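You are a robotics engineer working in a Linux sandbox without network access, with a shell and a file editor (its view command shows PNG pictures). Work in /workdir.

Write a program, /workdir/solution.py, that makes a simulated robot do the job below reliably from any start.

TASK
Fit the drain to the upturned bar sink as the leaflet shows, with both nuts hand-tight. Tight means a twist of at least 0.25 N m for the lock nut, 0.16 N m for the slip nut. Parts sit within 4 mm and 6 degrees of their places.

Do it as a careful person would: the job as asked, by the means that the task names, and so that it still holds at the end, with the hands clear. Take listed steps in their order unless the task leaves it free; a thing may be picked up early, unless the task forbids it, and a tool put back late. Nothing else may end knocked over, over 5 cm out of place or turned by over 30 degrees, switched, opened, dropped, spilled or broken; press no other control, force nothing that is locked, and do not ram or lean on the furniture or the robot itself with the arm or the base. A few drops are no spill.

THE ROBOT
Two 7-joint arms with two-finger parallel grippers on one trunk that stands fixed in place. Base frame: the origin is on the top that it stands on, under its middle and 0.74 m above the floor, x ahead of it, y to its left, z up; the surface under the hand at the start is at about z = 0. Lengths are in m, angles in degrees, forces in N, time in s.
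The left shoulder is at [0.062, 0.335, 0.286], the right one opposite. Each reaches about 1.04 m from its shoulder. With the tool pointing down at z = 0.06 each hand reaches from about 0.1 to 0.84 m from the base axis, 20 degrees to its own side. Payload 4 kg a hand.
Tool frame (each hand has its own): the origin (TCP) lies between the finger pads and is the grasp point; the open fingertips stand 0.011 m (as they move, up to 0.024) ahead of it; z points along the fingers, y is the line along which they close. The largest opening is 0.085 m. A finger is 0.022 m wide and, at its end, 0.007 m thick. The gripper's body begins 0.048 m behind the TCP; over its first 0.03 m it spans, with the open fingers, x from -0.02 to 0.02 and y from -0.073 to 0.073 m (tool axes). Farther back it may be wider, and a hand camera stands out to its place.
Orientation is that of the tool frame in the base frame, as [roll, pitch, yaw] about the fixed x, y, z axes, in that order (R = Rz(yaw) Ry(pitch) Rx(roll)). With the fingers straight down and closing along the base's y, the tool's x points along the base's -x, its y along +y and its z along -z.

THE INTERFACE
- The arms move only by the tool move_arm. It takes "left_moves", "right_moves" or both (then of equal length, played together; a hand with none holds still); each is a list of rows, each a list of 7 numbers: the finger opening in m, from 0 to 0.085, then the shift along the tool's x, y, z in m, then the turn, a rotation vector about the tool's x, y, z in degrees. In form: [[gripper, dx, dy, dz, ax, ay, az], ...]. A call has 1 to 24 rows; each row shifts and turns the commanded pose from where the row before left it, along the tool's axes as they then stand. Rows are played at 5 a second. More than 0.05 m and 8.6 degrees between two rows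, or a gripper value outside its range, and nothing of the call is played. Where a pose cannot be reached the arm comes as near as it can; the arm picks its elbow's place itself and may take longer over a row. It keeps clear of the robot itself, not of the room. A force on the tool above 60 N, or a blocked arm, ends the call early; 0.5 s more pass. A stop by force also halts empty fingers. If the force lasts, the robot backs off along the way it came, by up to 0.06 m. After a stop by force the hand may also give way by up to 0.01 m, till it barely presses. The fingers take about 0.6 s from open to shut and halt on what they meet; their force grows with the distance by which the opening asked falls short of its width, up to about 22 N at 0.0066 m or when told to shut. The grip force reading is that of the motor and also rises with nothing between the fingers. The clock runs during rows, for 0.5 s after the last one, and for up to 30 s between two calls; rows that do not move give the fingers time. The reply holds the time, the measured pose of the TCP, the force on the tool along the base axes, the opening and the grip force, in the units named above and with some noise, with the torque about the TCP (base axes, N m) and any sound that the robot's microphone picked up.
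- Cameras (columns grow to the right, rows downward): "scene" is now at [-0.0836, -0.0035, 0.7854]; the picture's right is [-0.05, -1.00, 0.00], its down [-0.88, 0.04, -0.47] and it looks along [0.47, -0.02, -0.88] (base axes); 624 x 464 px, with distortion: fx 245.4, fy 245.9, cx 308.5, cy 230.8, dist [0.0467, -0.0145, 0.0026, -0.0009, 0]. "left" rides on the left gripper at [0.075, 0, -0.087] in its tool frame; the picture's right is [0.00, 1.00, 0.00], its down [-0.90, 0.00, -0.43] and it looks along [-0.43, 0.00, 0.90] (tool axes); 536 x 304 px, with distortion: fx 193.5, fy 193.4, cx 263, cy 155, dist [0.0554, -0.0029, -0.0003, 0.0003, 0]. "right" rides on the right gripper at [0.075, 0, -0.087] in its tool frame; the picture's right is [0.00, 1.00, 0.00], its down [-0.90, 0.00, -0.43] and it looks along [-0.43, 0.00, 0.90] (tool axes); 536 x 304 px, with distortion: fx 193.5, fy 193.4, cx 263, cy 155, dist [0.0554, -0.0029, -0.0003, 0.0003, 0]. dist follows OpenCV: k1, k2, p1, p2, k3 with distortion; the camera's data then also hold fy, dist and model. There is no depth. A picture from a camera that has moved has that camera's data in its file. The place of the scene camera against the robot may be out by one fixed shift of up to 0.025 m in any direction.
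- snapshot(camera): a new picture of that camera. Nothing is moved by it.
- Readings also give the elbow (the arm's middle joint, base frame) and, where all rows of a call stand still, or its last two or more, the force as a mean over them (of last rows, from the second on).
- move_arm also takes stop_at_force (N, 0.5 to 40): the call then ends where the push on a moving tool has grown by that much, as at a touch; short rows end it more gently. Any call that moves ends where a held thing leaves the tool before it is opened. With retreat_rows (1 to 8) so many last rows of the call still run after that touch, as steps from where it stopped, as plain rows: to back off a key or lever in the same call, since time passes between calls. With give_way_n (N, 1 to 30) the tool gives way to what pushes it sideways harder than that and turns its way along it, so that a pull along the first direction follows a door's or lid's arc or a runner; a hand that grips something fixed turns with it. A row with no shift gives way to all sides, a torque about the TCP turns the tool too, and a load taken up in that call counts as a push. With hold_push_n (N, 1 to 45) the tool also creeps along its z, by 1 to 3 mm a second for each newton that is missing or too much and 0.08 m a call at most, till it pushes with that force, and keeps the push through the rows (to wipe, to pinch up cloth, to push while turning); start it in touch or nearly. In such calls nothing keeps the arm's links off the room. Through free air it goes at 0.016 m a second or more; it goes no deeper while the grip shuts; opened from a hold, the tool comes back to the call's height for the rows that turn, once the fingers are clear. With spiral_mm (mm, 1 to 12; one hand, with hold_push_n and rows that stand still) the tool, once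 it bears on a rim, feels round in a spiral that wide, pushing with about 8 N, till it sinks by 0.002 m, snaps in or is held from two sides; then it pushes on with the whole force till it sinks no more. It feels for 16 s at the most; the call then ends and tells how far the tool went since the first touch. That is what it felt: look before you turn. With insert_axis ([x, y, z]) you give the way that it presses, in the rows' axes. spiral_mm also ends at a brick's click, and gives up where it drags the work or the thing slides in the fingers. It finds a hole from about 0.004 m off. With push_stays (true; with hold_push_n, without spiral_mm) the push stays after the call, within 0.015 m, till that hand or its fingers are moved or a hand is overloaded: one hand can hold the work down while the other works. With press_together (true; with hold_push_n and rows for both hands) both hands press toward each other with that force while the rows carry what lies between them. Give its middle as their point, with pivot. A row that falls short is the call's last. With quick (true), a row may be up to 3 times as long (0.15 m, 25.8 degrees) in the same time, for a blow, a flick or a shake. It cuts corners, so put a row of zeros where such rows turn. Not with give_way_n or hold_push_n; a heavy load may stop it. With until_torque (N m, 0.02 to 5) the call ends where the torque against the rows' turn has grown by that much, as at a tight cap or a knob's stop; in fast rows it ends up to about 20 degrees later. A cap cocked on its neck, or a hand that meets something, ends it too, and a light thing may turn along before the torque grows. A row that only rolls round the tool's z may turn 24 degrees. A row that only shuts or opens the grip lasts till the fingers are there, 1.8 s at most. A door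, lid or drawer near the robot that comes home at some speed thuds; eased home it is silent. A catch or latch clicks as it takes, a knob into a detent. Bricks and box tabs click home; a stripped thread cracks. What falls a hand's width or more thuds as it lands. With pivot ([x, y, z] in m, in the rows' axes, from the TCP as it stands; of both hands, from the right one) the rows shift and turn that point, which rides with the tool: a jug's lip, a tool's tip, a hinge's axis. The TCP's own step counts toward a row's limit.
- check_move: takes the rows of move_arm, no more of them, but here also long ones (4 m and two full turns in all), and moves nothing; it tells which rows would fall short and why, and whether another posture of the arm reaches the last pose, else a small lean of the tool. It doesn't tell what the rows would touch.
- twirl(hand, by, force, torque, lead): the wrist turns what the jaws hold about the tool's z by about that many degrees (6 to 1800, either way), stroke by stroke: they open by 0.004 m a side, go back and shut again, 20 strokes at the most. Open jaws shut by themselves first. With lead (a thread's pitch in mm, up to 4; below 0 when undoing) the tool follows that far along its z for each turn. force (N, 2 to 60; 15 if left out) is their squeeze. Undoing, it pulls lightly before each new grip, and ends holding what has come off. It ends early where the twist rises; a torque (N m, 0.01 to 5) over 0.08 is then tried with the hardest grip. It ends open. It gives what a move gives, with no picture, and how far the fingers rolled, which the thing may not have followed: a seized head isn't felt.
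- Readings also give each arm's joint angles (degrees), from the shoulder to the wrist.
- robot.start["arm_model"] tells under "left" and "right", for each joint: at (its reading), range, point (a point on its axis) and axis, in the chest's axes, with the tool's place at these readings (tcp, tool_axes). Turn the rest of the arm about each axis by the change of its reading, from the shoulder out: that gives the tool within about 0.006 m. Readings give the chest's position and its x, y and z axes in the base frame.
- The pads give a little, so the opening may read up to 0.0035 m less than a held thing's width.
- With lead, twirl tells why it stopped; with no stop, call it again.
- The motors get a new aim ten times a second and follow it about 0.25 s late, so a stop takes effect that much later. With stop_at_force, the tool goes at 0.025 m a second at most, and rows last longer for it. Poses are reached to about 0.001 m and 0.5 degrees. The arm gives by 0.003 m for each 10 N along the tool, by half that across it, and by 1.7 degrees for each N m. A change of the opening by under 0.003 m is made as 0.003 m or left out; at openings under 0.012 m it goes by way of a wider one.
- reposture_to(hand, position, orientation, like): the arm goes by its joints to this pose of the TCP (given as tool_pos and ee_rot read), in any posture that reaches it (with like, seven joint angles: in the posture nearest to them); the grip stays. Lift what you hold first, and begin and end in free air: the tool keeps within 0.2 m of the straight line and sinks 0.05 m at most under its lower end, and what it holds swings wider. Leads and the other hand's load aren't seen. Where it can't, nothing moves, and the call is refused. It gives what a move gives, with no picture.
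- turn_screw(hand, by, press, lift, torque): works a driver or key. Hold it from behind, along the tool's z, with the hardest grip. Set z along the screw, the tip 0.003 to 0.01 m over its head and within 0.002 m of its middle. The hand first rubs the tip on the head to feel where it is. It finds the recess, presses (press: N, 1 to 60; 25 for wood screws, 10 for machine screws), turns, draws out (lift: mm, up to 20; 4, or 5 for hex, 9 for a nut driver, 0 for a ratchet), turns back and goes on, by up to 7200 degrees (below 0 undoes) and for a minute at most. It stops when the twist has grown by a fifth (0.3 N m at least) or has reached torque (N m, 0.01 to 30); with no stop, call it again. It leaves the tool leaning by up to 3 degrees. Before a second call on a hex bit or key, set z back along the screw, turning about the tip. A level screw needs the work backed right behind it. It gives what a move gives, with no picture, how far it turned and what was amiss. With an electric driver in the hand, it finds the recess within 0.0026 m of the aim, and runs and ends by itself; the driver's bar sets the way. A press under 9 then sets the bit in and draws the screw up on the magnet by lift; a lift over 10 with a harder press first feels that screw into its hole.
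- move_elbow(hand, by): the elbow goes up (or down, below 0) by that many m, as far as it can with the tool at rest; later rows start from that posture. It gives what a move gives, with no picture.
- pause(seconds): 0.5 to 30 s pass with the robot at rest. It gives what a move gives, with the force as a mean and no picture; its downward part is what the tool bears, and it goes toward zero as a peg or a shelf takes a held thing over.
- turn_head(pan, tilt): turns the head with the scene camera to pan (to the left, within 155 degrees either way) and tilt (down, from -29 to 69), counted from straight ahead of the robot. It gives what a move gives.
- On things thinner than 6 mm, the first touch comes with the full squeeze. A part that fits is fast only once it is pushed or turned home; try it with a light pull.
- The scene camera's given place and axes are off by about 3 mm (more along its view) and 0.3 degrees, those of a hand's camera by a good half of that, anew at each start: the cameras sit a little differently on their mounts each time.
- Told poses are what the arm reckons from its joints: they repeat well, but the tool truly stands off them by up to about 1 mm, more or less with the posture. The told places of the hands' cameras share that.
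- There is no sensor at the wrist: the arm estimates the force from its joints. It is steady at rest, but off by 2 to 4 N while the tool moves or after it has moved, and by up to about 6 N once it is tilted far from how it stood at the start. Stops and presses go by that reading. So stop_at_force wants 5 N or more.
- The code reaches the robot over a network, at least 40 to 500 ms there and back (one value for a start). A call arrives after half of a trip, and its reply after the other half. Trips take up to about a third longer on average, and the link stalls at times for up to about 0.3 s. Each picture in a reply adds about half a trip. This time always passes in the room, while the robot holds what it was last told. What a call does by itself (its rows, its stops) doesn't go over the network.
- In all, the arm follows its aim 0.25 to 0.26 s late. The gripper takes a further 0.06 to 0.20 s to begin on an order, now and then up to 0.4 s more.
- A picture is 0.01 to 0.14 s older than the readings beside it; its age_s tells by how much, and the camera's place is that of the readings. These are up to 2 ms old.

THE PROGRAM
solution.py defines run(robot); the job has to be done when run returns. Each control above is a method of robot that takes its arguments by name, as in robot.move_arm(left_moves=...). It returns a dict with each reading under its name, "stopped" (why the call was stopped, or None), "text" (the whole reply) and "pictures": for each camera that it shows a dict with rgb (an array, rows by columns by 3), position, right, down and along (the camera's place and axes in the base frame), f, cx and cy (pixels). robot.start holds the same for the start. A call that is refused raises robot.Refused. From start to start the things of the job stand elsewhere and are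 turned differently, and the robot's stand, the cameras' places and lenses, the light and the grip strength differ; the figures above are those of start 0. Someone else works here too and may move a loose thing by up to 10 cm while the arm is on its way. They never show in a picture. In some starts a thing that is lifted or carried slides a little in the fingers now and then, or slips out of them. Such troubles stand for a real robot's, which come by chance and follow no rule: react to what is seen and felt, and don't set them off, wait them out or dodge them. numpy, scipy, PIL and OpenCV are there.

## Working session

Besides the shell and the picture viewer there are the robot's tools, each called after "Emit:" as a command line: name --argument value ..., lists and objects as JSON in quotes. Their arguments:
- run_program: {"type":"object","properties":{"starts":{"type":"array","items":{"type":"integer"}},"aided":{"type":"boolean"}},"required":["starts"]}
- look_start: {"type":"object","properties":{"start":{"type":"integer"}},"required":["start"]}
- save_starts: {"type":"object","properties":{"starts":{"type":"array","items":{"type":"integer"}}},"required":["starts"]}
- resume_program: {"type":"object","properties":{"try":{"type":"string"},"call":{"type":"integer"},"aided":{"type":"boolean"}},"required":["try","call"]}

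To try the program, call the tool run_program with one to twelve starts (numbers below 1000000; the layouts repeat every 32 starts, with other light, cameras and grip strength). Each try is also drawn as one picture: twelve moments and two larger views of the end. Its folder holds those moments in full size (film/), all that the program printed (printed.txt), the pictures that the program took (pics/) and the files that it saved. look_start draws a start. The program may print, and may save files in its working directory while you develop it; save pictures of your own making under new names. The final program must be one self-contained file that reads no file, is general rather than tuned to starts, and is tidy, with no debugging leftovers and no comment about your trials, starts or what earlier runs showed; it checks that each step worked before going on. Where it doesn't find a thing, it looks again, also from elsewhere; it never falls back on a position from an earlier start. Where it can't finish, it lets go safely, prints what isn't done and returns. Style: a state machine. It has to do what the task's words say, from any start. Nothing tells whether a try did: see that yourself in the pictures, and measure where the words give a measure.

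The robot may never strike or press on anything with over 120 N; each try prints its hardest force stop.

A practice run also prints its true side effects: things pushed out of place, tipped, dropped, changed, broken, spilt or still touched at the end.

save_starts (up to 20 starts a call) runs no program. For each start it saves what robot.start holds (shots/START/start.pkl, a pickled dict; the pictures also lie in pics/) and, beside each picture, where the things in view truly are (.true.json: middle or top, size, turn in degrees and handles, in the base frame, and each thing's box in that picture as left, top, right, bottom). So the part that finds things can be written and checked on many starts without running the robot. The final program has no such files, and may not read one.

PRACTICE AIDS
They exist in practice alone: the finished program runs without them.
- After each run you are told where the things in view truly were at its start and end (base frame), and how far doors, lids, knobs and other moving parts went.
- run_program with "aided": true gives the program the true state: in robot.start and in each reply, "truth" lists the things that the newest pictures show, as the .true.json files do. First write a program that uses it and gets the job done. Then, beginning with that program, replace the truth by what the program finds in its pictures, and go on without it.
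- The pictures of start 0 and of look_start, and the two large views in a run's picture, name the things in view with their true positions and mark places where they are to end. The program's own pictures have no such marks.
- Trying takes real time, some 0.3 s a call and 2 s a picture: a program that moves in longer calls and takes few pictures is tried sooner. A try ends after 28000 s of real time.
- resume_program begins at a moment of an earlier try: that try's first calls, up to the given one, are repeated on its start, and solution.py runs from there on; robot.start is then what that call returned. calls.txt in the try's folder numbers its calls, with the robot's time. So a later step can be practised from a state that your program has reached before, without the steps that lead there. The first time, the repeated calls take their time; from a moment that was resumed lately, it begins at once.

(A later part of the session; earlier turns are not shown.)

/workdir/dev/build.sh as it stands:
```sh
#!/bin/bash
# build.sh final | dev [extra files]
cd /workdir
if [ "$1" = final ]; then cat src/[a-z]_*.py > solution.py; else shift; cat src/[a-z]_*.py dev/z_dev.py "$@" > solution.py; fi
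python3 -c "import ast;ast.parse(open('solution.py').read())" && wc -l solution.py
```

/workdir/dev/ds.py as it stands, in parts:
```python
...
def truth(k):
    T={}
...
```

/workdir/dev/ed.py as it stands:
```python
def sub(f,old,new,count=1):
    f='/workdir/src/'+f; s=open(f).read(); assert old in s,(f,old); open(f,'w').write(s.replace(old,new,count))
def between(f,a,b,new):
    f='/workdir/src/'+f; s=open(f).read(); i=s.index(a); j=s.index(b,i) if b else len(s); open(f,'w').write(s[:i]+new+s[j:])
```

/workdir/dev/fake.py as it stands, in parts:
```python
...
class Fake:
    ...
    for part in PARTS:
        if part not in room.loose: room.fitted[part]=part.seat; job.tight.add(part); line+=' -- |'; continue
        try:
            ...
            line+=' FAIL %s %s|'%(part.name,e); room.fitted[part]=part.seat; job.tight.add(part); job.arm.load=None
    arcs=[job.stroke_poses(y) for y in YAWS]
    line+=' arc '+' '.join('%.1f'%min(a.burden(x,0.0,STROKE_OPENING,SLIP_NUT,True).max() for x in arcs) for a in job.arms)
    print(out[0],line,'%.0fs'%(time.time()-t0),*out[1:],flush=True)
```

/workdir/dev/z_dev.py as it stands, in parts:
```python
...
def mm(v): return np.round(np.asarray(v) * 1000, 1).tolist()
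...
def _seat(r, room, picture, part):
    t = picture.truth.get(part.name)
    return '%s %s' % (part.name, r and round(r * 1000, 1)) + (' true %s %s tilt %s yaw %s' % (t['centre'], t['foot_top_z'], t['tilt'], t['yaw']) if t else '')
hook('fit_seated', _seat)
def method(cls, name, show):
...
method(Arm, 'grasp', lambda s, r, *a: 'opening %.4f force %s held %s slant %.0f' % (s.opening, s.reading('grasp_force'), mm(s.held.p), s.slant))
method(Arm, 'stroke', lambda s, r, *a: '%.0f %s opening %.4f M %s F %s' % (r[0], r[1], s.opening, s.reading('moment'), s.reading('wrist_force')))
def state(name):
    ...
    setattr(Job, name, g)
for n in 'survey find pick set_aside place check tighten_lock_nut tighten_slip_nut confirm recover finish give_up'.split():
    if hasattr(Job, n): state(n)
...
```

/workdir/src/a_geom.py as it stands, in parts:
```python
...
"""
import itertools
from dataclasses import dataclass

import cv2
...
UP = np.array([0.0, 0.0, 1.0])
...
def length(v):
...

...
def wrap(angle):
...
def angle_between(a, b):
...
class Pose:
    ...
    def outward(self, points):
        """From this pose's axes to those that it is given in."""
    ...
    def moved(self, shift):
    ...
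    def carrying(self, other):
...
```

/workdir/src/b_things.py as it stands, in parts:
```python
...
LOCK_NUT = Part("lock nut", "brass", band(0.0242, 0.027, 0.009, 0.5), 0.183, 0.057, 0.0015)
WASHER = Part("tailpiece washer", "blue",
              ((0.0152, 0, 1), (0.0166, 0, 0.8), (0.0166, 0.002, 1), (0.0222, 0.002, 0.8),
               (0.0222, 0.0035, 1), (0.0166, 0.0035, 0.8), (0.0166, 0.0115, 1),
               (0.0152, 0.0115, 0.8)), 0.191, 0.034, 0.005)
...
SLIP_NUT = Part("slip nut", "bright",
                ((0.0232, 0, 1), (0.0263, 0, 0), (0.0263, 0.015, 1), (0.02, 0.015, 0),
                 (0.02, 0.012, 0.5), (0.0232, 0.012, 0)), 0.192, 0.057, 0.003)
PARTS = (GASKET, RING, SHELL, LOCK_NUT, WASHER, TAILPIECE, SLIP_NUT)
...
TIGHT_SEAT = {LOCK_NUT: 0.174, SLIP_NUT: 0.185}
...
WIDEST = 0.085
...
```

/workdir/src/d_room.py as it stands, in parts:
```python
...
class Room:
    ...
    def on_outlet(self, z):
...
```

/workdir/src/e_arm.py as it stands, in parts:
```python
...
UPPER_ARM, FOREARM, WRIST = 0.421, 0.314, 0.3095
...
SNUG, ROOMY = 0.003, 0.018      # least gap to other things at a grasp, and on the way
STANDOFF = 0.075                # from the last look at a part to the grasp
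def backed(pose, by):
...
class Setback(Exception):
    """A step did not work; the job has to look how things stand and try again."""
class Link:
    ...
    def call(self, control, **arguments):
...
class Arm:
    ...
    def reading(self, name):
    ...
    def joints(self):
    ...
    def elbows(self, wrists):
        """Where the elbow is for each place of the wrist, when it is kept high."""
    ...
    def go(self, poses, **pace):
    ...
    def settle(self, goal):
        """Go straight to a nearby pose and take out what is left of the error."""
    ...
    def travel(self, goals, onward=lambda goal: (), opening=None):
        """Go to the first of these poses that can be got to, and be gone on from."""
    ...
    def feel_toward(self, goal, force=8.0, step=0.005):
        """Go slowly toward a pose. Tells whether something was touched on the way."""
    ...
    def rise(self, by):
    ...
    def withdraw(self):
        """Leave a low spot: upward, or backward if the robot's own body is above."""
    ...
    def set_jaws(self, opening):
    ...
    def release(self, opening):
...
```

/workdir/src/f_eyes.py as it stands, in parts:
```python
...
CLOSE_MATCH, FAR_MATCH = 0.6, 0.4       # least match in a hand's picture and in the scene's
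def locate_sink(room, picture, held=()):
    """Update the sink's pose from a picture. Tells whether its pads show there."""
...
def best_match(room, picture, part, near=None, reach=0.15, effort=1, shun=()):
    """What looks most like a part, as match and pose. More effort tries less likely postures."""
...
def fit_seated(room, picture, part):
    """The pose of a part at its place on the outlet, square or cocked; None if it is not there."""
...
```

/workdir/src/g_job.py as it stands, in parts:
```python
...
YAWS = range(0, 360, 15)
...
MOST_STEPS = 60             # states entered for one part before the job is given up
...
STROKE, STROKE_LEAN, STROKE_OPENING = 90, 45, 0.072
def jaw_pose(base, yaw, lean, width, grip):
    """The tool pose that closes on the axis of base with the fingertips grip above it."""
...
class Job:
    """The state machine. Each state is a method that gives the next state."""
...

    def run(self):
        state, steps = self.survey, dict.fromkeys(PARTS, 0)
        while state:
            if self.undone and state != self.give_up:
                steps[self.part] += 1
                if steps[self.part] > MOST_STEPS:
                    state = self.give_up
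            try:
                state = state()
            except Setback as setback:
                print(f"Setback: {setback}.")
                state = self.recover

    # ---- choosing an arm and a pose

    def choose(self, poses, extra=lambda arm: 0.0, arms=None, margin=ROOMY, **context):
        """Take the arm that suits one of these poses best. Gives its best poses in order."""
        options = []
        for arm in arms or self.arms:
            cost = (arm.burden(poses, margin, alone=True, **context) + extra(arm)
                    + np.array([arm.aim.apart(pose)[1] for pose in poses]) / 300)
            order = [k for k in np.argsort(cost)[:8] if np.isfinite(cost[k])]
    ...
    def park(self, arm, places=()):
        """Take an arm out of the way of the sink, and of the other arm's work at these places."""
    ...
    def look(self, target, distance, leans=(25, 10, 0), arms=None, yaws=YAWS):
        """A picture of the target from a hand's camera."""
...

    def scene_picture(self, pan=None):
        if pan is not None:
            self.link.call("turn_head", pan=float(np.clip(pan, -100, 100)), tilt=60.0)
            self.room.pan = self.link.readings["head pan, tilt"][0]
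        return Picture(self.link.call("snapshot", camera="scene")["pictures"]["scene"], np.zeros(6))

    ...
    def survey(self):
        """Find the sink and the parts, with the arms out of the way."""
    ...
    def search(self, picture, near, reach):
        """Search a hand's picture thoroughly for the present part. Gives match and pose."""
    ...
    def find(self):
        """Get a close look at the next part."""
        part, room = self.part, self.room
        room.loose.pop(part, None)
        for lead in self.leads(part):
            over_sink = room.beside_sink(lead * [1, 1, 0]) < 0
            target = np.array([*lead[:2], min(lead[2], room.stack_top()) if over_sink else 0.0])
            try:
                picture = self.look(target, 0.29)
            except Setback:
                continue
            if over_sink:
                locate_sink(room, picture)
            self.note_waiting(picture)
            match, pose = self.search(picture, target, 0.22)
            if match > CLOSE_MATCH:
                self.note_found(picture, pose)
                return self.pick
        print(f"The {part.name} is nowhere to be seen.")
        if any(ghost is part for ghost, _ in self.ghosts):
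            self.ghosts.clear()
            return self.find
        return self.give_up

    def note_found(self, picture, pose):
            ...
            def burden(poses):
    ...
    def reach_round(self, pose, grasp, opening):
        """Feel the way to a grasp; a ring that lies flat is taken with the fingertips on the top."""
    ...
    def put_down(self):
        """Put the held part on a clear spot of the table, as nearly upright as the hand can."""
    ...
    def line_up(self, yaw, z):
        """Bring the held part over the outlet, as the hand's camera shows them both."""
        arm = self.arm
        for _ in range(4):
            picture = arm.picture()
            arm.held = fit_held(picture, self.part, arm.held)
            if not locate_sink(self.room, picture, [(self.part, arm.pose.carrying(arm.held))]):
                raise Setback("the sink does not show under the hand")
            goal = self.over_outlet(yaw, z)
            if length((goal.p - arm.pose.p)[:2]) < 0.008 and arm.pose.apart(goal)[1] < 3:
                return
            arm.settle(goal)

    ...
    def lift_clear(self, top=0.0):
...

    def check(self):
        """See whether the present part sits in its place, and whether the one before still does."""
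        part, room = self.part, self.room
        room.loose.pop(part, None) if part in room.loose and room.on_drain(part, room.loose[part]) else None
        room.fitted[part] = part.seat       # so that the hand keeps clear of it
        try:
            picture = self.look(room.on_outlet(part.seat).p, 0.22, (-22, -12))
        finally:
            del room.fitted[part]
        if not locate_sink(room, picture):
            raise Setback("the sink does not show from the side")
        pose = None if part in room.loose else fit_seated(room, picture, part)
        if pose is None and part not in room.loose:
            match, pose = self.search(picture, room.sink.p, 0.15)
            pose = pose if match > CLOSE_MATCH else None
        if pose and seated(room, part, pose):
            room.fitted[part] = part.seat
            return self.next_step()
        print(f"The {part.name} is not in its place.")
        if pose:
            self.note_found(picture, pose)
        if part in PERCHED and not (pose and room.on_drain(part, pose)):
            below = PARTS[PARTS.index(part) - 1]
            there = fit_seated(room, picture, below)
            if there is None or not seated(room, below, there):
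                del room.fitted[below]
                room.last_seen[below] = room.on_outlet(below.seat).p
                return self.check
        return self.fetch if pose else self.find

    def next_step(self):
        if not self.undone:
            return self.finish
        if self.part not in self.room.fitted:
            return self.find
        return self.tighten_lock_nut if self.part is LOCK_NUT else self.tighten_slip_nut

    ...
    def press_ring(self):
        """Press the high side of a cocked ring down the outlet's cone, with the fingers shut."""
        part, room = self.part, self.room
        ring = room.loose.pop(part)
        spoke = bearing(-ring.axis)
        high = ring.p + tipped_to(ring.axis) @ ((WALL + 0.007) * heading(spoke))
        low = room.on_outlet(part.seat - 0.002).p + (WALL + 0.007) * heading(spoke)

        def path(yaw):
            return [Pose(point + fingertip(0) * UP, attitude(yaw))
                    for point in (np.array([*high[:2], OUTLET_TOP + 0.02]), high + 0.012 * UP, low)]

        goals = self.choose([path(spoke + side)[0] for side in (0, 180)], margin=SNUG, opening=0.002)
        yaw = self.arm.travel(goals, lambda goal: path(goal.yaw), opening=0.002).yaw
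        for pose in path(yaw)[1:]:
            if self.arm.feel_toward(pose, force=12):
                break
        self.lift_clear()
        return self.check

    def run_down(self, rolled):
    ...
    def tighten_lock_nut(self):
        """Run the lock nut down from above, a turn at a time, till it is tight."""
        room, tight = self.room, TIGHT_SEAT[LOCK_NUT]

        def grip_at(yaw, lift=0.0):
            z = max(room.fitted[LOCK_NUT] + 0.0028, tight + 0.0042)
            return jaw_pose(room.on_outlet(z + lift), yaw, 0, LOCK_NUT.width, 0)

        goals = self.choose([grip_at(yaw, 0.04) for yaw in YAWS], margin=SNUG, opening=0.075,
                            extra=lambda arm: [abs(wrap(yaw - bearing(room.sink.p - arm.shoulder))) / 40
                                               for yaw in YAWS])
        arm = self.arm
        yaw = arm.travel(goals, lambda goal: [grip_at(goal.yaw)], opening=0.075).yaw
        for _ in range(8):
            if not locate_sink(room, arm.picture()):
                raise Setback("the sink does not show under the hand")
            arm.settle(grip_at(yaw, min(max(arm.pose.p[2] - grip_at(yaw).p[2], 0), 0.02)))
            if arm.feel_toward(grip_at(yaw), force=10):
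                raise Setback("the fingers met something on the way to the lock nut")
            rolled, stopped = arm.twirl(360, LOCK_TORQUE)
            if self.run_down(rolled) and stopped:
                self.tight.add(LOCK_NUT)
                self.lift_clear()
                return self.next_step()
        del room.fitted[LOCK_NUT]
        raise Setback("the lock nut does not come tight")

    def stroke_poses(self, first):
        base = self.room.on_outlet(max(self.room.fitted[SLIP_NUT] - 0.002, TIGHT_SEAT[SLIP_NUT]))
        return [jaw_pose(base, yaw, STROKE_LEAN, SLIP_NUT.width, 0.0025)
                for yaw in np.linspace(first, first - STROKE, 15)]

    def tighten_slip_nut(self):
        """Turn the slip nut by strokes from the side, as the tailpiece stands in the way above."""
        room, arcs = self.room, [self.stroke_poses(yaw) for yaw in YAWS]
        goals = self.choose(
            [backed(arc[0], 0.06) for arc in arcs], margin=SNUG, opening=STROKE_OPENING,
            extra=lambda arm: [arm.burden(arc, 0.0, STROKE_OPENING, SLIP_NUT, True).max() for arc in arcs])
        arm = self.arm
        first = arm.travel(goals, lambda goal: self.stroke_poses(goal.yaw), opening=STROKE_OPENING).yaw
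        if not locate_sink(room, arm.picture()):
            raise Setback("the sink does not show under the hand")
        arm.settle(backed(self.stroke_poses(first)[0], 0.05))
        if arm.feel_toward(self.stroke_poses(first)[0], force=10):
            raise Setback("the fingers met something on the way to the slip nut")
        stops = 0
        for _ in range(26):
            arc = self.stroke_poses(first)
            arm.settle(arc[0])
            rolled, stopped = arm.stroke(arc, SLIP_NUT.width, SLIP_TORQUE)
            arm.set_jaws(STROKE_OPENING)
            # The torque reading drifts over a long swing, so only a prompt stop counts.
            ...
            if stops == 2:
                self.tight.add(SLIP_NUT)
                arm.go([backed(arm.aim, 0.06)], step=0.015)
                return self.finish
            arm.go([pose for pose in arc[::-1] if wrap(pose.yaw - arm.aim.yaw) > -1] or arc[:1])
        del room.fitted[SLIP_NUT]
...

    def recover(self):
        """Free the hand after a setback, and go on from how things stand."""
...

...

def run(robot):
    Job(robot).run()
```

```bash
cd /workdir; python3 - <<'E'
import sys; sys.path.insert(0,'dev')
from ed import *
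f='g_job.py'
between(f,'    def run(self):','    # ---- choosing an arm','''    def run(self):
        state, steps = self.survey, Counter()
        while self.undone and state != self.finish and steps[self.part] < MOST_STEPS:
            steps[self.part] += 1
            try:
                state = state()
            except Setback as setback:
                print(f"Setback: {setback}.")
                state = self.recover
        self.finish()

''')
sub('a_geom.py','import itertools\n','import itertools\nfrom collections import Counter\n')
sub(f,'self.give_up','self.finish',9)
sub(f,'''                self.note_found(picture, pose)
                return self.pick''','''                self.note_found(picture, pose)
                return self.fetch''')
between(f,'    def check(self):','        if pose and seated','''    def check(self):
        """See whether the present part sits in its place, and whether the one before still does."""
        part, room = self.part, self.room
        room.loose.pop(part, None)
        room.fitted[part] = part.seat       # so that the hand keeps clear of it
        try:
            picture = self.look(room.on_outlet(part.seat).p, 0.22, (-22, -12))
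        finally:
            del room.fitted[part]
        if not locate_sink(room, picture):
            raise Setback("the sink does not show from the side")
        pose = fit_seated(room, picture, part)
        if pose is None:
            match, pose = self.search(picture, room.sink.p, 0.15)
            pose = pose if match > CLOSE_MATCH else None
''')
sub(f,'''    def next_step(self):
        if not self.undone:
            return self.finish
        if self.part''','''    def next_step(self):
        if self.part''')
sub(f,'''                self.tight.add(LOCK_NUT)
                self.lift_clear()
                return self.next_step()''','''                self.lift_clear()
                self.tight.add(LOCK_NUT)
                return self.find''')
sub(f,'''                self.tight.add(SLIP_NUT)
                arm.go([backed(arm.aim, 0.06)], step=0.015)
''','''                arm.go([backed(arm.aim, 0.06)], step=0.015)
                self.tight.add(SLIP_NUT)
''')
between(f,'    def recover(self):','def run(robot)','''    def free_hand(self):
        """Open the hand a little if it carries nothing, and draw it back from the work."""
        arm = self.arm
        arm.aim = arm.pose
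        if not arm.load:
            arm.set_jaws(max(arm.opening + 0.008, arm.jaws))
        if self.at_drain():
            self.lift_clear()
        elif arm.aim.p[2] < 0.1:
            arm.withdraw()

    def at_drain(self):
        return length((self.arm.aim.p - self.room.sink.p)[:2]) < 0.1

    def recover(self):
        """Free the hand after a setback, and go on from how things stand."""
        part, room = self.part, self.room
        if not room.last_seen:
            return self.survey
        with suppress(Setback):
            self.free_hand()
        if self.arm.load:
            return self.set_aside
        if part in room.fitted and room.fitted[part] < part.seat - 0.001:       # on its thread
            return self.next_step()
        return self.check if self.at_drain() or part in room.fitted else self.find

    def let_go(self):
        """Put down what the hand holds: on a clear spot, or else straight below."""
        arm = self.arm
        with suppress(Setback):
            if arm.load:
                self.put_down()
        if arm.load:
            with suppress(Setback):
                arm.feel_toward(arm.aim.moved(-arm.pose.outward(arm.held.p)[2] * UP), force=6)
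            arm.release(arm.opening + 0.014)
        self.free_hand()

    def finish(self):
        """Take the hands away and say how things stand."""
        if self.room.sink:
            with suppress(Setback):
                self.let_go()
            for arm in self.arms:
                with suppress(Setback):
                    self.park(arm)
        for part in self.undone:
            print(f"Not done: the {part.name} is not {'tight' if part in self.room.fitted else 'fitted'}.")
        if not self.undone:
            print("The drain is fitted and both nuts are tight.")


''')
sub('a_geom.py','from collections import Counter\n','from collections import Counter\nfrom contextlib import suppress\n')
s=open('dev/z_dev.py').read()
s=s.replace("check tighten_lock_nut","check fetch press_ring tighten_lock_nut")
s=s.replace("'%s %s' % (part.name, r and round(r * 1000, 1))","'%s %s' % (part.name, r and '%s tilt %.0f' % (mm(r.p - room.on_outlet(part.seat).p), angle_between(r.axis, UP)))")
s=s.replace("method(Arm, 'stroke', lambda s, r, *a: '%.0f %s opening %.4f M %s F %s' % (r[0], r[1], s.opening, s.reading('moment'), s.reading('wrist_force')))","method(Arm, 'stroke', lambda s, r, *a: '%.0f %s opening %.4f Mz %s F %s q %s' % (r[0], r[1], s.opening, s.reading('moment')[2], s.reading('wrist_force'), np.round(s.joints[4:]).astype(int).tolist()))")
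open('dev/z_dev.py','w').write(s)
s=open('dev/fake.py').read()
s=s.replace("""    line+=' arc '+' '.join('%.1f'%min(a.burden(x,0.0,STROKE_OPENING,SLIP_NUT,True).max() for x in arcs) for a in job.arms)""",
"""    for a in job.arms:
        c=[a.burden(x,0.0,STROKE_OPENING,SLIP_NUT,True).max() for x in arcs]; x=arcs[int(np.argmin(c))]
        w=np.array([q.outward(-WRIST*UP) for q in x]); b=[angle_between(wi-e,q.axis) for wi,e,q in zip(w,a.elbows(w),x)]
        line+=' arc %.1f bend %.0f-%.0f'%(min(c),min(b),max(b))""")
s=s.replace("job.tight.add(part)","job.tight.add(part)")
open('dev/fake.py','w').write(s)
E
export OMP_NUM_THREADS=1 OPENBLAS_NUM_THREADS=1; (python3 dev/fake.py $(seq 0 15) > /tmp/f1 2>&1 &  python3 dev/fake.py $(seq 16 31) > /tmp/f2 2>&1; wait); cat /tmp/f1 /tmp/f2 | cut -c1-260
```

```text
0 sink [ 0.359 -0.035]  l -24  4.3  0.0 | r   0  0.5  0.0 | r -16  0.0  0.0 | r  -8  0.4  0.0 | l -24  3.4  0.0 | l  -8  0.6  0.0 | r   0  0.0  0.0 | arc 5.4 bend 26-96 arc 6.2 bend 36-98 10s
1 sink [ 0.356 -0.033]  l -16  0.5  0.0 | l  -8  0.2  0.0 | r  -8  0.0  0.0 | r   0  0.0  0.0 | -- | l -24  1.3  0.0 | l   0  0.0  0.0 | arc 5.4 bend 26-96 arc 6.2 bend 36-98 8s
2 sink [ 0.369 -0.038]  r   8  1.0  0.0 | r   0  1.3  0.0 | l   0  0.0  0.0 | r  -8  0.0  0.0 | r  -8  0.0  0.0 | r  -8  1.5  0.0 | l   0  0.0  0.0 | arc 5.4 bend 26-96 arc 6.2 bend 36-98 11s
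3 sink [ 0.368 -0.221]  r   0  0.0  0.0 | r   0  0.3  0.0 | r -24  6.8  0.0 | r -16  0.0  0.0 | r -24  7.4  0.0 | r   0  0.1  0.0 | r -24  7.4  0.0 | arc 24.1 bend 3-65 arc inf bend 35-84 11s    survey tailpiece washer off 9.000    survey slip nut off 0.838
4 sink [ 0.308 -0.075]  r   8  0.0  0.0 | r   0  0.0  0.0 | r  -8  0.1  0.0 | -- | l   8  0.2  0.0 | r   0  0.1  0.0 | l  -8  0.9  0.0 | arc 6.3 bend 33-103 arc inf bend 51-98 11s
5 sink [ 0.38 -0.23]  r   0  0.0  0.0 | r  -8  1.5  0.0 | r  -8  0.0  0.0 | r  -8  2.0  0.0 | r -16  1.8  0.0 | r   0  0.1  0.0 | r -32  9.3  0.0 | arc 24.1 bend 3-65 arc inf bend 35-84 10s    survey slip nut off 0.668
6 sink [ 0.38  -0.093]  r   8  0.0  0.0 | r   0  0.0  0.0 | r   0  0.0  0.0 | r -16  2.7  0.0 | r -32  2.6  0.0 | r   0  0.3  0.0 | l   8  1.4  0.0 | arc 5.6 bend 25-101 arc 6.7 bend 42-97 11s
7 sink [ 0.285 -0.227]  r   0  0.0  0.0 | r   0  0.0  0.0 | r   0  0.0  0.0 | r  -8  0.0  0.0 | r -24 11.0  0.0 | l   8  0.1  0.0 | r -16  0.1  0.0 | arc 17.4 bend 9-100 arc inf bend 52-83 9s    survey tailpiece washer off 9.000
8 sink [ 0.369 -0.239]  r   0  0.0  0.0 | r  -8  0.0  0.0 | r  -8  0.0  0.0 | r -40 19.8  0.0 | r -24 12.5  0.0 | r -24  9.2  0.0 | r -32  2.0  0.0 | arc 24.1 bend 3-65 arc inf bend 35-84 10s    survey tailpiece washer off 9.000    survey flanged tailpiece off
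9 sink [ 0.285 -0.228]  r   0  0.0  0.0 | r   0  0.2  0.0 | r  -8  0.0  0.0 | l   0  0.5  0.1 | r   0  0.2  0.0 | l   8  0.1  0.0 | r   0  0.0  0.0 | arc 17.4 bend 9-100 arc inf bend 52-83 10s
10 sink [ 0.33  -0.085]  r   0  0.0  0.0 | r   0  0.0  0.0 | r  -8  0.1  0.0 | l   0  0.0  0.0 | r -16  1.7  0.0 | l  16  3.1  0.0 | r -16  0.2  0.0 | arc 6.3 bend 33-103 arc inf bend 51-98 10s
11 sink [ 0.362 -0.041]  l -16  2.4  0.0 | r   8  0.0  0.0 | l   8  0.1  0.0 | r   0  0.0  0.0 | r  -8  0.1  0.0 | r   0  0.1  0.0 | l   0  0.2  0.0 | arc 5.4 bend 26-96 arc 6.2 bend 36-98 11s
12 sink [ 0.359 -0.04 ]  r  16  0.2  0.0 | r   0  0.0  0.0 | r -16  0.0  0.0 | l   0  0.1  0.0 | r -16  0.5  0.0 | r  -8  0.3  0.0 | r -16  1.4  0.0 | arc 5.4 bend 26-96 arc 6.2 bend 36-98 10s
13 sink [ 0.378 -0.023]  l -16  0.0  0.0 | r   0  0.0  0.0 | l   0  0.0  0.0 | r  -8  0.0  0.0 | r  -8  0.0  0.0 | l   0  0.3  0.0 | r -24  1.4  0.0 | arc 5.4 bend 26-96 arc 6.2 bend 36-98 10s
14 sink [ 0.361 -0.036]  r  16  0.7  0.0 | r   0  0.0  0.0 | l   0  0.0  0.0 | r   0  0.0  0.0 | r -16  0.2  0.0 | r   0  0.1  0.0 | r  -8  0.0  0.0 | arc 5.4 bend 26-96 arc 6.2 bend 36-98 10s
15 sink [ 0.303 -0.14 ]  r   0  0.0  0.0 | r   0  0.0  0.0 | r -24  0.8  0.0 | r  -8  0.0  0.0 | l   8  4.5  0.0 | r  -8  0.3  0.0 | r  -8  0.5  0.0 | arc 7.9 bend 31-109 arc inf bend 49-93 11s
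16 sink [ 0.31 -0.09]  r   8  0.0  0.0 | r   0  0.0  0.0 | l   0  0.2  0.0 | r  -8  0.0  0.0 | r -24  8.2  0.0 | r   0  0.1  0.0 | r -16  0.0  0.0 | arc 6.3 bend 33-103 arc inf bend 51-98 10s    survey tailpiece washer off 9.000
17 sink [ 0.322 -0.062]  r   8  3.1  0.0 | r   0  0.0  0.0 | r   0  0.0  0.0 | l  -8  0.2  0.0 | r  -8  0.1  0.0 | r   0  0.0  0.0 | -- | arc 6.3 bend 33-103 arc inf bend 51-98 10s
18 sink [ 0.326 -0.077]  r   8  0.0  0.0 | r   0  0.0  0.0 | r  -8  0.0  0.0 | r  -8  0.0  0.0 | l   8  0.0  0.0 | r  -8  0.5  0.0 | l   8  0.6  0.0 | arc 6.3 bend 33-103 arc inf bend 51-98 11s
19 sink [ 0.364 -0.018]  l -16  0.1  0.0 | r   0  0.0  0.0 | r  -8  0.1  0.0 | l   0  0.0  0.0 | r -24  7.1  0.0 | r -24  2.3  0.0 | l   8  0.0  0.0 | arc 5.4 bend 26-96 arc 6.2 bend 36-98 11s
20 sink [0.316 0.14 ]  l   0  0.0  0.0 | l  -8  0.0  0.0 | r   8  0.0  0.0 | l -24  2.3  0.0 | l   0  0.0  0.0 | l   0  0.0  0.0 | l   0  0.0  0.0 | arc inf bend 13-58 arc 8.1 bend 30-110 10s
21 sink [ 0.378 -0.032]  r   8  0.3  0.0 | r   0  0.3  0.0 | l   0  0.0  0.0 | r   0  0.8  0.0 | r   0  2.9  0.0 | r   8  0.9  0.0 | l   8  0.0  0.0 | arc 5.4 bend 26-96 arc 6.2 bend 36-98 11s
22 sink [ 0.371 -0.041]  r  16  1.3  0.0 | r   0  2.8  0.0 | l   0  0.0  0.0 | r   0  0.1  0.0 | l -16  3.6  0.0 | r -16  4.1  0.0 | l   0  0.0  0.0 | arc 5.4 bend 26-96 arc 6.2 bend 36-98 9s    survey flanged tailpiece off 9.000
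23 sink [ 0.368 -0.015]  r   8  3.0  0.0 | r   0  0.0  0.0 | l   8  0.0  0.0 | r   0  0.0  0.0 | r  -8  0.0  0.0 | r -24  2.0  0.0 | r  -8  0.2  0.0 | arc 5.4 bend 26-96 arc 6.2 bend 36-98 10s
24 sink [ 0.305 -0.242]  r   0  0.0  0.0 | r   0  0.0  0.0 | l  -8  0.3  0.5 | l   0  0.0  0.2 | l  -8  0.1  0.3 | r   0  0.0  0.0 | r   0  0.0  0.0 | arc 17.4 bend 9-100 arc inf bend 52-83 9s
25 sink [ 0.382 -0.022]  r   8  3.2  0.0 | r   0  0.0  0.0 | l  -8  0.0  0.0 | l   8  0.2  0.0 | r -16  1.6  0.0 | r   0  0.0  0.0 | r -16  0.0  0.0 | arc 5.4 bend 26-96 arc 6.2 bend 36-98 11s
26 sink [ 0.363 -0.021]  r  16  0.5  0.0 | r   0  0.0  0.0 | r -16  0.0  0.0 | r   0  0.0  0.0 | r -32  1.7  0.0 | l  -8  0.6  0.0 | r  -8  0.0  0.0 | arc 5.4 bend 26-96 arc 6.2 bend 36-98 10s
27 sink [ 0.375 -0.092]  r   8  0.0  0.0 | r   0  0.0  0.0 | r -24  0.4  0.0 | r -16  3.9  0.0 | r -16  1.3  0.0 | r   0  0.3  0.0 | r   0  0.0  0.0 | arc 5.6 bend 25-101 arc 6.7 bend 42-97 11s    survey lock nut off 9.000
28 sink [ 0.37  -0.014]  l -16  0.6  0.0 | r   0  0.0  0.0 | r -24  0.0  0.0 | r -16  0.0  0.0 | r  -8  0.6  0.0 | r   0  0.1  0.0 | r  -8  0.0  0.0 | arc 5.4 bend 26-96 arc 6.2 bend 36-98 10s
29 sink [ 0.371 -0.045]  l  -8  2.8  0.0 | r   0  0.3  0.0 | l   0  0.0  0.0 | r   0  0.3  0.0 | r  -8  0.0  0.0 | r  -8  0.1  0.0 | r -16  0.9  0.0 | arc 5.4 bend 26-96 arc 6.2 bend 36-98 12s
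30 sink [ 0.358 -0.036]  r  16  1.0  0.0 | r   0  0.1  0.0 | r -24  0.8  0.0 | r -16  0.0  0.0 | r -16  0.0  0.0 | r  -8  0.0  0.0 | r   0  0.0  0.0 | arc 5.4 bend 26-96 arc 6.2 bend 36-98 11s
31 sink [0.391 0.16 ]  l   0  0.0  0.0 | l   0  0.8  0.0 | r   0  0.0  0.0 | r  -8  0.1  0.0 | l  -8  0.0  0.0 | l   0  0.1  0.0 | l   0  0.0  0.0 | arc inf bend 16-59 arc 8.1 bend 20-107 10s
```

```bash
cd /workdir; export OMP_NUM_THREADS=1 OPENBLAS_NUM_THREADS=1; cat > dev/t.py <<'E'
import sys; sys.argv=sys.argv[:1]
exec(open('/workdir/dev/fake.py').read())
for k in (0,3,4,6,7,15,20,31):
    f=Fake(k); job=Job(f); room=job.room; T=truth(k); job.survey(); room.sink.p[:2]=T['bar sink']['centre'][:2]; room.loose.clear()
    for p in PARTS: room.fitted[p]=p.seat
    print(k,room.sink.p[:2])
    for lean in (40,45,-40):
      line='  lean %d'%lean
      for S in (90,70,50):
        best=[]
        for a in job.arms:
            arcs=[[jaw_pose(room.on_outlet(0.185), yaw, lean, 0.057, 0.0025) for yaw in np.linspace(y,y-S,11)] for y in range(0,360,5)]
            c=[a.burden(x,0.0,STROKE_OPENING,SLIP_NUT,True).max() for x in arcs]; x=arcs[int(np.argmin(c))]
            w=np.array([q.outward(-WRIST*UP) for q in x]); b=[angle_between(wi-e,q.axis) for wi,e,q in zip(w,a.elbows(w),x)]
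            best.append((min(c),'%s %4d %4.1f bend %2.0f-%3.0f span %.2f-%.2f'%(a.name[0],wrap(x[0].yaw),min(c),min(b),max(b),length(w-a.shoulder).min(),length(w-a.shoulder).max())))
        line+=' | %d '%S+min(best)[1]
      print(line)
E
python3 dev/t.py
```

```text
0 [ 0.36 -0.03]
  lean 40 | 90 l  -75  7.1 bend 26- 94 span 0.34-0.61 | 70 r  140  6.0 bend 28- 78 span 0.30-0.51 | 50 l   30  5.3 bend 31- 70 span 0.35-0.50
  lean 45 | 90 l  -70  5.5 bend 26- 95 span 0.30-0.60 | 70 l   45  4.7 bend 30- 84 span 0.31-0.56 | 50 l   25  3.9 bend 30- 70 span 0.31-0.49
  lean -40 | 90 r    5  5.1 bend 48-103 span 0.37-0.62 | 70 r   -5  4.8 bend 55- 98 span 0.40-0.60 | 50 r  -15  4.7 bend 62- 93 span 0.43-0.58
3 [ 0.36 -0.23]
  lean 40 | 90 l  -70 15.9 bend 12-103 span 0.46-0.71 | 70 l  -85  6.9 bend 25- 97 span 0.48-0.70 | 50 l  -90  5.2 bend 30- 80 span 0.49-0.65
  lean 45 | 90 l  -30 21.7 bend  5- 60 span 0.43-0.57 | 70 l  -85  6.0 bend 25- 99 span 0.46-0.70 | 50 l  -90  4.0 bend 30- 81 span 0.47-0.65
  lean -40 | 90 r  135  4.7 bend 59- 94 span 0.33-0.53 | 70 r  125  4.7 bend 64- 92 span 0.36-0.52 | 50 r  105  4.7 bend 73- 92 span 0.42-0.52
4 [ 0.31 -0.08]
  lean 40 | 90 l   55  7.0 bend 25- 95 span 0.34-0.61 | 70 l  -85  6.0 bend 27- 83 span 0.35-0.57 | 50 l  -90  5.3 bend 32- 72 span 0.36-0.52
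  lean 45 | 90 l  -80  5.6 bend 27- 97 span 0.32-0.62 | 70 l   35  4.6 bend 29- 84 span 0.32-0.56 | 50 l  -85  3.9 bend 31- 71 span 0.33-0.50
  lean -40 | 90 r   15  4.8 bend 56- 97 span 0.35-0.57 | 70 r    5  4.7 bend 62- 95 span 0.38-0.55 | 50 r    0  4.7 bend 70- 93 span 0.42-0.54
6 [ 0.36 -0.08]
  lean 40 | 90 l   60  7.0 bend 24- 98 span 0.37-0.64 | 70 l   45  6.0 bend 29- 87 span 0.38-0.60 | 50 l  -85  5.2 bend 31- 73 span 0.38-0.54
  lean 45 | 90 l  -75  5.7 bend 25-100 span 0.34-0.64 | 70 l   40  4.5 bend 28- 86 span 0.34-0.59 | 50 l   25  3.9 bend 32- 74 span 0.36-0.53
  lean -40 | 90 r  165  4.9 bend 52-100 span 0.36-0.59 | 70 r  155  4.8 bend 58- 97 span 0.39-0.58 | 50 r  -20  4.7 bend 62- 90 span 0.41-0.55
7 [ 0.29  -0.233]
  lean 40 | 90 l  -85 10.3 bend 19-109 span 0.45-0.72 | 70 l  -95  6.5 bend 28- 97 span 0.46-0.69 | 50 l -100  5.1 bend 33- 81 span 0.48-0.64
  lean 45 | 90 l  -80 12.6 bend 14-106 span 0.41-0.71 | 70 l  -95  5.7 bend 29-100 span 0.44-0.69 | 50 l -100  3.9 bend 34- 83 span 0.46-0.64
  lean -40 | 90 r  110  4.7 bend 72- 90 span 0.37-0.48 | 70 r   90  4.7 bend 78- 90 span 0.41-0.48 | 50 r  105  4.7 bend 74- 87 span 0.38-0.47
15 [ 0.31 -0.13]
  lean 40 | 90 l  -85  7.2 bend 24-100 span 0.38-0.65 | 70 l  -90  6.6 bend 29- 88 span 0.39-0.61 | 50 l   20  5.2 bend 32- 74 span 0.40-0.56
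  lean 45 | 90 l  -85  6.6 bend 27-104 span 0.36-0.66 | 70 r   -5  6.4 bend 51- 86 span 0.26-0.48 | 50 l  -90  3.9 bend 31- 74 span 0.37-0.55
  lean -40 | 90 r  155  4.7 bend 59- 95 span 0.34-0.54 | 70 r  150  4.7 bend 61- 91 span 0.35-0.52 | 50 r  115  4.7 bend 78- 95 span 0.45-0.54
20 [0.304 0.149]
  lean 40 | 90 r  175  7.9 bend 22-101 span 0.39-0.66 | 70 r  160  5.9 bend 27- 88 span 0.40-0.62 | 50 r  145  5.2 bend 32- 76 span 0.41-0.57
  lean 45 | 90 r  175  6.5 bend 25-105 span 0.37-0.67 | 70 r  160  4.6 bend 30- 91 span 0.38-0.62 | 50 r  145  4.0 bend 34- 78 span 0.39-0.57
  lean -40 | 90 l  -65  4.7 bend 58- 93 span 0.32-0.52 | 70 l  -85  4.7 bend 58- 88 span 0.32-0.49 | 50 l  -75  4.7 bend 72- 90 span 0.40-0.51
31 [0.375 0.149]
  lean 40 | 90 l   90  7.8 bend 35- 88 span 0.27-0.52 | 70 r  155  5.9 bend 29- 93 span 0.43-0.66 | 50 r   25  5.1 bend 32- 78 span 0.44-0.60
  lean 45 | 90 l   95  6.9 bend 43- 94 span 0.26-0.55 | 70 r   30  4.6 bend 29- 95 span 0.41-0.66 | 50 r   25  3.9 bend 33- 80 span 0.42-0.60
  lean -40 | 90 l  -59  4.8 bend 56- 99 span 0.35-0.57 | 70 l  -75  4.7 bend 59- 94 span 0.37-0.55 | 50 l  -90  4.7 bend 62- 88 span 0.39-0.52
```

```bash
cd /workdir; python3 - <<'E'
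import sys; sys.path.insert(0,'dev')
from ed import *
f='g_job.py'
between(f,'    def stroke_poses','        stops = 0\n','''    def stroke_arc(self, first, lean):
        base = self.room.on_outlet(max(self.room.fitted[SLIP_NUT] - 0.002, TIGHT_SEAT[SLIP_NUT]))
        return [jaw_pose(base, yaw, lean, SLIP_NUT.width, 0.0025)
                for yaw in np.linspace(first, first - STROKE, 13)]

    def tighten_slip_nut(self):
        """Turn the slip nut by strokes from the side, as the tailpiece stands in the way above."""
        arcs = [self.stroke_arc(yaw, lean) for yaw in YAWS for lean in (STROKE_LEAN, -STROKE_LEAN)]

        def ways_in(arms=None):
            return self.choose([backed(arc[0], 0.06) for arc in arcs], arms=arms, margin=SNUG,
                               opening=STROKE_OPENING, extra=lambda arm: [
                                   arm.burden(arc, 0.0, STROKE_OPENING, SLIP_NUT, True).max()
                                   for arc in arcs])

        ways_in()
        arm = self.arm
        self.find_sink(self.look(self.room.sink.p, 0.32, (0, -12, -22), [arm]))
        start = arm.travel(ways_in([arm]), lambda goal: self.stroke_arc(goal.yaw, goal.lean),
                           opening=STROKE_OPENING)
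        arm.settle(backed(self.stroke_arc(start.yaw, start.lean)[0], 0.05))
        if arm.feel_toward(self.stroke_arc(start.yaw, start.lean)[0], force=10):
            raise Setback("the fingers met something on the way to the slip nut")
''')
sub(f,"arc = self.stroke_poses(first)","arc = self.stroke_arc(start.yaw, start.lean)")
sub(f,'''            if not locate_sink(room, arm.picture()):
                raise Setback("the sink does not show under the hand")
''','''            self.find_sink(arm.picture())
''')
sub(f,'''        if not locate_sink(room, picture):
            raise Setback("the sink does not show from the side")
''','''        self.find_sink(picture)
''')
sub(f,'''            if not locate_sink(self.room, picture, [(self.part, arm.pose.carrying(arm.held))]):
                raise Setback("the sink does not show under the hand")
''','''            self.find_sink(picture, [(self.part, arm.pose.carrying(arm.held))])
''')
sub(f,'''    def scene_picture''','''    def find_sink(self, picture, held=()):
        if not locate_sink(self.room, picture, held):
            raise Setback("the sink does not show under the hand")

    def scene_picture''')
s=open('dev/fake.py').read()
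s=s.replace("arcs=[job.stroke_poses(y) for y in YAWS]","arcs=[job.stroke_arc(y,l) for y in YAWS for l in (45,-45)]").replace("line+=' arc %.1f bend","line+=' arc %.0f %.0f'%(wrap(x[0].yaw),x[0].lean)+' %.1f bend")
open('dev/fake.py','w').write(s)
E
export OMP_NUM_THREADS=1 OPENBLAS_NUM_THREADS=1; python3 dev/fake.py 0 3 4 6 7 15 20 31 | sed 's/.*| arc/arc/' | cut -c1-100
cat > dev/x2.py <<'E'
def skip_to(job, part):
    for p in PARTS[:PARTS.index(part)]:
        job.room.fitted[p] = TIGHT_SEAT.get(p, p.seat); job.tight.add(p); job.room.loose.pop(p, None)
def dev_main(job):
    job.survey(); skip_to(job, WASHER); room = job.room
    job.find(); arm = job.arm
    for lean, grip in [(0, .005), (-24, .005), (-24, .006), (-16, .005), (-32, .005), (-32, .0065), (-24, .005), (-40, .005), (-24,.004), (-16, .004), (0,.004), (0,.003)]:
        try:
            pose = room.loose[WASHER]
            P = [jaw_pose(Pose(pose.p, np.eye(3)), y, lean, 0.034, grip) for y in YAWS]
            G = job.choose(P, arms=[arm], margin=0.0, opening=0.056, without=WASHER)
            goal = arm.travel([backed(g, STANDOFF) for g in G], opening=WIDEST)
            pic = arm.picture(); m, seen = best_match(room, pic, WASHER, pose.p, 0.15, 2); room.loose[WASHER] = seen
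            g = jaw_pose(Pose(seen.p, np.eye(3)), goal.yaw, lean, 0.034, grip)
            job.reach_round(seen, g, 0.056)
            arm.set_jaws(0.0); F = arm.reading('wrist_force'); o = arm.opening
            arm.go([arm.aim, arm.aim]); F2 = arm.reading('wrist_force')
            arm.rise(0.02); t = arm.picture().truth[WASHER.name]
            print('RES', lean, grip, 'opening', o, arm.opening, F, F2, 'moved', mm(np.array(t['centre']) - seen.p - [0, 0, 0.0257]), t['tilt'])
            arm.go([g.moved(0.001 * UP)], step=0.01); arm.set_jaws(0.06); arm.go([goal])
        except Setback as e:
            print('RES', lean, grip, e); arm.aim = arm.pose; arm.set_jaws(0.06); arm.withdraw()
E
dev/build.sh dev dev/x2.py
```

```text
arc -105 -45 4.5 bend 39-106 arc 0 -45 4.1 bend 48-106 9s
arc 0 45 24.8 bend 2-65 arc -15 -45 3.3 bend 59-98 10s    survey tailpiece washer off 9.000    surve
arc 90 -45 5.0 bend 35-105 arc -180 -45 3.5 bend 51-98 10s
arc -75 45 5.6 bend 25-101 arc -180 -45 3.8 bend 45-100 11s
arc -75 45 17.4 bend 9-100 arc 120 -45 3.2 bend 72-95 10s    survey tailpiece washer off 9.000
arc -90 45 7.9 bend 31-109 arc 165 -45 3.3 bend 57-98 12s
arc -60 -45 3.3 bend 64-99 arc 0 -45 6.4 bend 30-110 9s
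arc -75 -45 3.5 bend 50-99 arc 165 45 8.1 bend 20-107 11s
1904 solution.py
```

Emit:
run_program --starts '[1]' --aided true

```text
start 1: the program ran to its end; ended at 274 s after 175 calls; force stops 0; side effects: none; picture: runs/024_start1/film.png
truly, at the start (base frame, m): rubber gasket middle [0.301, 0.352, 0.02], turned -66.0 degrees; friction ring middle [0.356, 0.228, 0.019], turned -66.0 degrees; lock shell middle [0.411, -0.294, 0.021], turned -179.0 degrees; flanged tailpiece middle [0.147, -0.325, 0.038], turned 84.0 degrees; lock nut middle [0.535, -0.333, 0.005], turned -54.0 degrees; slip nut middle [0.226, -0.254, 0.008], turned 29.0 degrees; bar sink middle [0.36, -0.03, 0.097], turned -90.0 degrees; sink clip carton middle [0.68, -0.51, 0.04], turned -97.0 degrees
truly, at the end (base frame, m): rubber gasket middle [0.301, 0.352, 0.02], turned -66.0 degrees; friction ring middle [0.356, 0.228, 0.019], turned -66.0 degrees; lock shell middle [0.411, -0.294, 0.021], turned -179.0 degrees; tailpiece washer middle [0.199, -0.507, 0.006], turned -137.0 degrees; flanged tailpiece middle [0.147, -0.325, 0.038], turned 84.0 degrees; lock nut middle [0.535, -0.333, 0.005], turned -54.0 degrees; slip nut middle [0.226, -0.254, 0.008], turned 29.0 degrees; seal rest middle [0.328, 0.29, 0.009], turned -66.0 degrees
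oward False left [0.2, -0.0, 0.3] F [0.6, 0.1, 0.5]
RES -16 0.005 opening 0.0345 0.0345 [0.5, 0.4, 0.9] [0.5, 0.2, 0.7] moved [-0.5, -0.7, 0.3] 0
    86 right travel [ 0.194 -0.554  0.094] yaw -90 lean -32 q [-66, 36, 8, 113, -15, 63, -6]
    87 best_match tailpiece washer e2 0.94 at [194.7, -506.8, 0.0] tilt 0 err [1.7, 1.2, -0.2] (true tilt 0)
    89 right feel_toward False left [0.3, 0.3, 0.4] F [0.4, -1.6, -1.0]
RES -32 0.005 opening 0.0331 0.0331 [-0.1, -0.9, -0.6] [-0.1, -0.6, -0.8] moved [0.3, -1.2, 0.3] 0
    100 right travel [ 0.195 -0.553  0.096] yaw -90 lean -32 q [-65, 36, 8, 113, -15, 63, -6]
    101 best_match tailpiece washer e2 0.94 at [195.9, -507.1, 0.0] tilt 0 err [0.9, 0.9, -0.2] (true tilt 0)
    103 right feel_toward False left [0.4, -0.2, 0.4] F [1.1, 0.5, -0.3]
RES -32 0.0065 opening 0.0331 0.0331 [1.1, 0.4, -0.2] [1.1, 0.3, 0.0] moved [0.1, -0.9, 0.3] 0
    114 right travel [ 0.196 -0.542  0.099] yaw -90 lean -24 q [-62, 29, 8, 121, -15, 54, -9]
    115 best_match tailpiece washer e2 0.95 at [197.0, -507.2, 0.0] tilt 0 err [1.0, 0.8, -0.2] (true tilt 0)
    117 right feel_toward False left [0.3, -0.3, -0.1] F [1.0, 0.3, 0.6]
RES -24 0.005 opening 0.0331 0.0331 [1.0, 0.3, 0.7] [1.1, 0.4, 0.7] moved [-0.0, -0.8, -0.7] 0
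    128 right travel [ 0.182 -0.563  0.087] yaw -105 lean -40 q [-74, 42, 9, 110, -21, 69, -7]
    129 best_match tailpiece washer e2 0.92 at [198.4, -506.7, -0.0] tilt 0 err [1.4, 1.3, -0.3] (true tilt 0)
    132 right feel_toward False left [0.4, 0.8, 0.3] F [1.4, -1.2, 0.6]
RES -40 0.005 opening 0.0345 0.0345 [0.2, -0.4, -0.8] [0.2, -0.5, -0.8] moved [0.6, -1.3, 0.3] 0
    144 right travel [ 0.189 -0.54   0.098] yaw -105 lean -24 q [-66, 28, 11, 124, -21, 52, -12]
    145 best_match tailpiece washer e2 0.95 at [199.7, -507.6, 0.0] tilt 0 err [1.7, 0.4, -0.2] (true tilt 0)
    147 right feel_toward False left [-0.6, -0.2, -0.0] F [1.5, -0.2, 0.0]
RES -24 0.004 opening 0.0345 0.0345 [1.5, -0.9, 1.3] [1.7, -1.0, 1.3] moved [0.3, -0.4, -0.7] 0
    158 right travel [ 0.2   -0.532  0.101] yaw -90 lean -16 q [-57, 23, 9, 128, -14, 45, -13]
    159 best_match tailpiece washer e2 0.96 at [200.9, -507.0, 0.0] tilt 0 err [0.9, 1.0, -0.2] (true tilt 0)
    161 right feel_toward False left [-0.3, -0.5, 0.5] F [1.3, -2.0, -0.9]
RES -16 0.004 opening 0.038 0.038 [1.3, 0.3, -0.5] [1.0, 0.4, -0.5] moved [-1.9, -0.0, 1.3] 4
RES 0 0.004 neither hand can get to where it is needed
RES 0 0.003 neither hand can get to where it is needed
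```

```bash
cd /workdir; grep -E "RES|>> [0-9]" runs/024_start1/printed.txt | cut -c1-170; grep -c . runs/024_start1/printed.txt
```

```text
RES 0 0.005 neither hand can get to where it is needed
RES -24 0.005 opening 0.0345 0.0345 [1.9, -0.4, -0.3] [2.0, -0.5, -0.5] moved [-0.4, -0.6, -0.7] 0
RES -24 0.006 opening 0.0 0.0 [1.1, 1.6, -0.1] [1.2, 1.6, -0.1] moved [-1.8, 2.9, -19.7] 0
RES -16 0.005 opening 0.0345 0.0345 [0.5, 0.4, 0.9] [0.5, 0.2, 0.7] moved [-0.5, -0.7, 0.3] 0
RES -32 0.005 opening 0.0331 0.0331 [-0.1, -0.9, -0.6] [-0.1, -0.6, -0.8] moved [0.3, -1.2, 0.3] 0
RES -32 0.0065 opening 0.0331 0.0331 [1.1, 0.4, -0.2] [1.1, 0.3, 0.0] moved [0.1, -0.9, 0.3] 0
RES -24 0.005 opening 0.0331 0.0331 [1.0, 0.3, 0.7] [1.1, 0.4, 0.7] moved [-0.0, -0.8, -0.7] 0
RES -40 0.005 opening 0.0345 0.0345 [0.2, -0.4, -0.8] [0.2, -0.5, -0.8] moved [0.6, -1.3, 0.3] 0
RES -24 0.004 opening 0.0345 0.0345 [1.5, -0.9, 1.3] [1.7, -1.0, 1.3] moved [0.3, -0.4, -0.7] 0
RES -16 0.004 opening 0.038 0.038 [1.3, 0.3, -0.5] [1.0, 0.4, -0.5] moved [-1.9, -0.0, 1.3] 4
RES 0 0.004 neither hand can get to where it is needed
RES 0 0.003 neither hand can get to where it is needed
56
```

```bash
cd /workdir; cat > dev/x2.py <<'E'
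def skip_to(job, part):
    for p in PARTS[:PARTS.index(part)]:
        job.room.fitted[p] = TIGHT_SEAT.get(p, p.seat); job.tight.add(p); job.room.loose.pop(p, None)
def dev_main(job):
    job.survey(); skip_to(job, WASHER); room = job.room
    job.find(); arm = job.arm
    for lean, grip, mode in [(l, g, m) for l, g in ((-24, .006), (-24, .007), (-24, .008), (0, .007), (0, .0085), (-16, .007)) for m in ('shut', 'ramp', 'soft') for _ in (0, 1)]:
        try:
            pose = room.loose[WASHER]
            P = [jaw_pose(Pose(pose.p, np.eye(3)), y, lean, 0.034, grip) for y in YAWS]
            G = job.choose(P, arms=[arm], margin=0.0, opening=0.056, without=WASHER)
            goal = arm.travel([backed(g, 0.04) for g in G], opening=0.056)
            pic = arm.picture(); m, seen = best_match(room, pic, WASHER, pose.p, 0.06, 1); room.loose[WASHER] = seen
            g = jaw_pose(Pose(seen.p, np.eye(3)), goal.yaw, lean, 0.034, grip)
            arm.settle(g)
            if mode != 'shut':
                rows = [[o, 0, 0, 0, 0, 0, 0] for o in (0.044, 0.040, 0.037, 0.034, 0.031, 0.031, 0.031)]
                job.link.call('move_arm', **{arm.name + '_moves': rows}); arm.jaws = 0.031
            if mode != 'soft': arm.set_jaws(0.0)
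            F = arm.reading('grasp_force'); o = arm.opening
            arm.rise(0.02); t = arm.picture().truth[WASHER.name]
            print('RES', lean, grip, mode, 'opening', o, arm.opening, F, 'moved', mm(np.array(t['centre']) - seen.p - [0, 0, 0.0257]), t['tilt'])
            arm.go([g.moved(0.0005 * UP)], step=0.01); arm.set_jaws(0.056); arm.go([goal])
        except Setback as e:
            print('RES', lean, grip, mode, e); arm.aim = arm.pose; arm.set_jaws(0.06); arm.withdraw()
E
dev/build.sh dev dev/x2.py
```

```text
1907 solution.py
```

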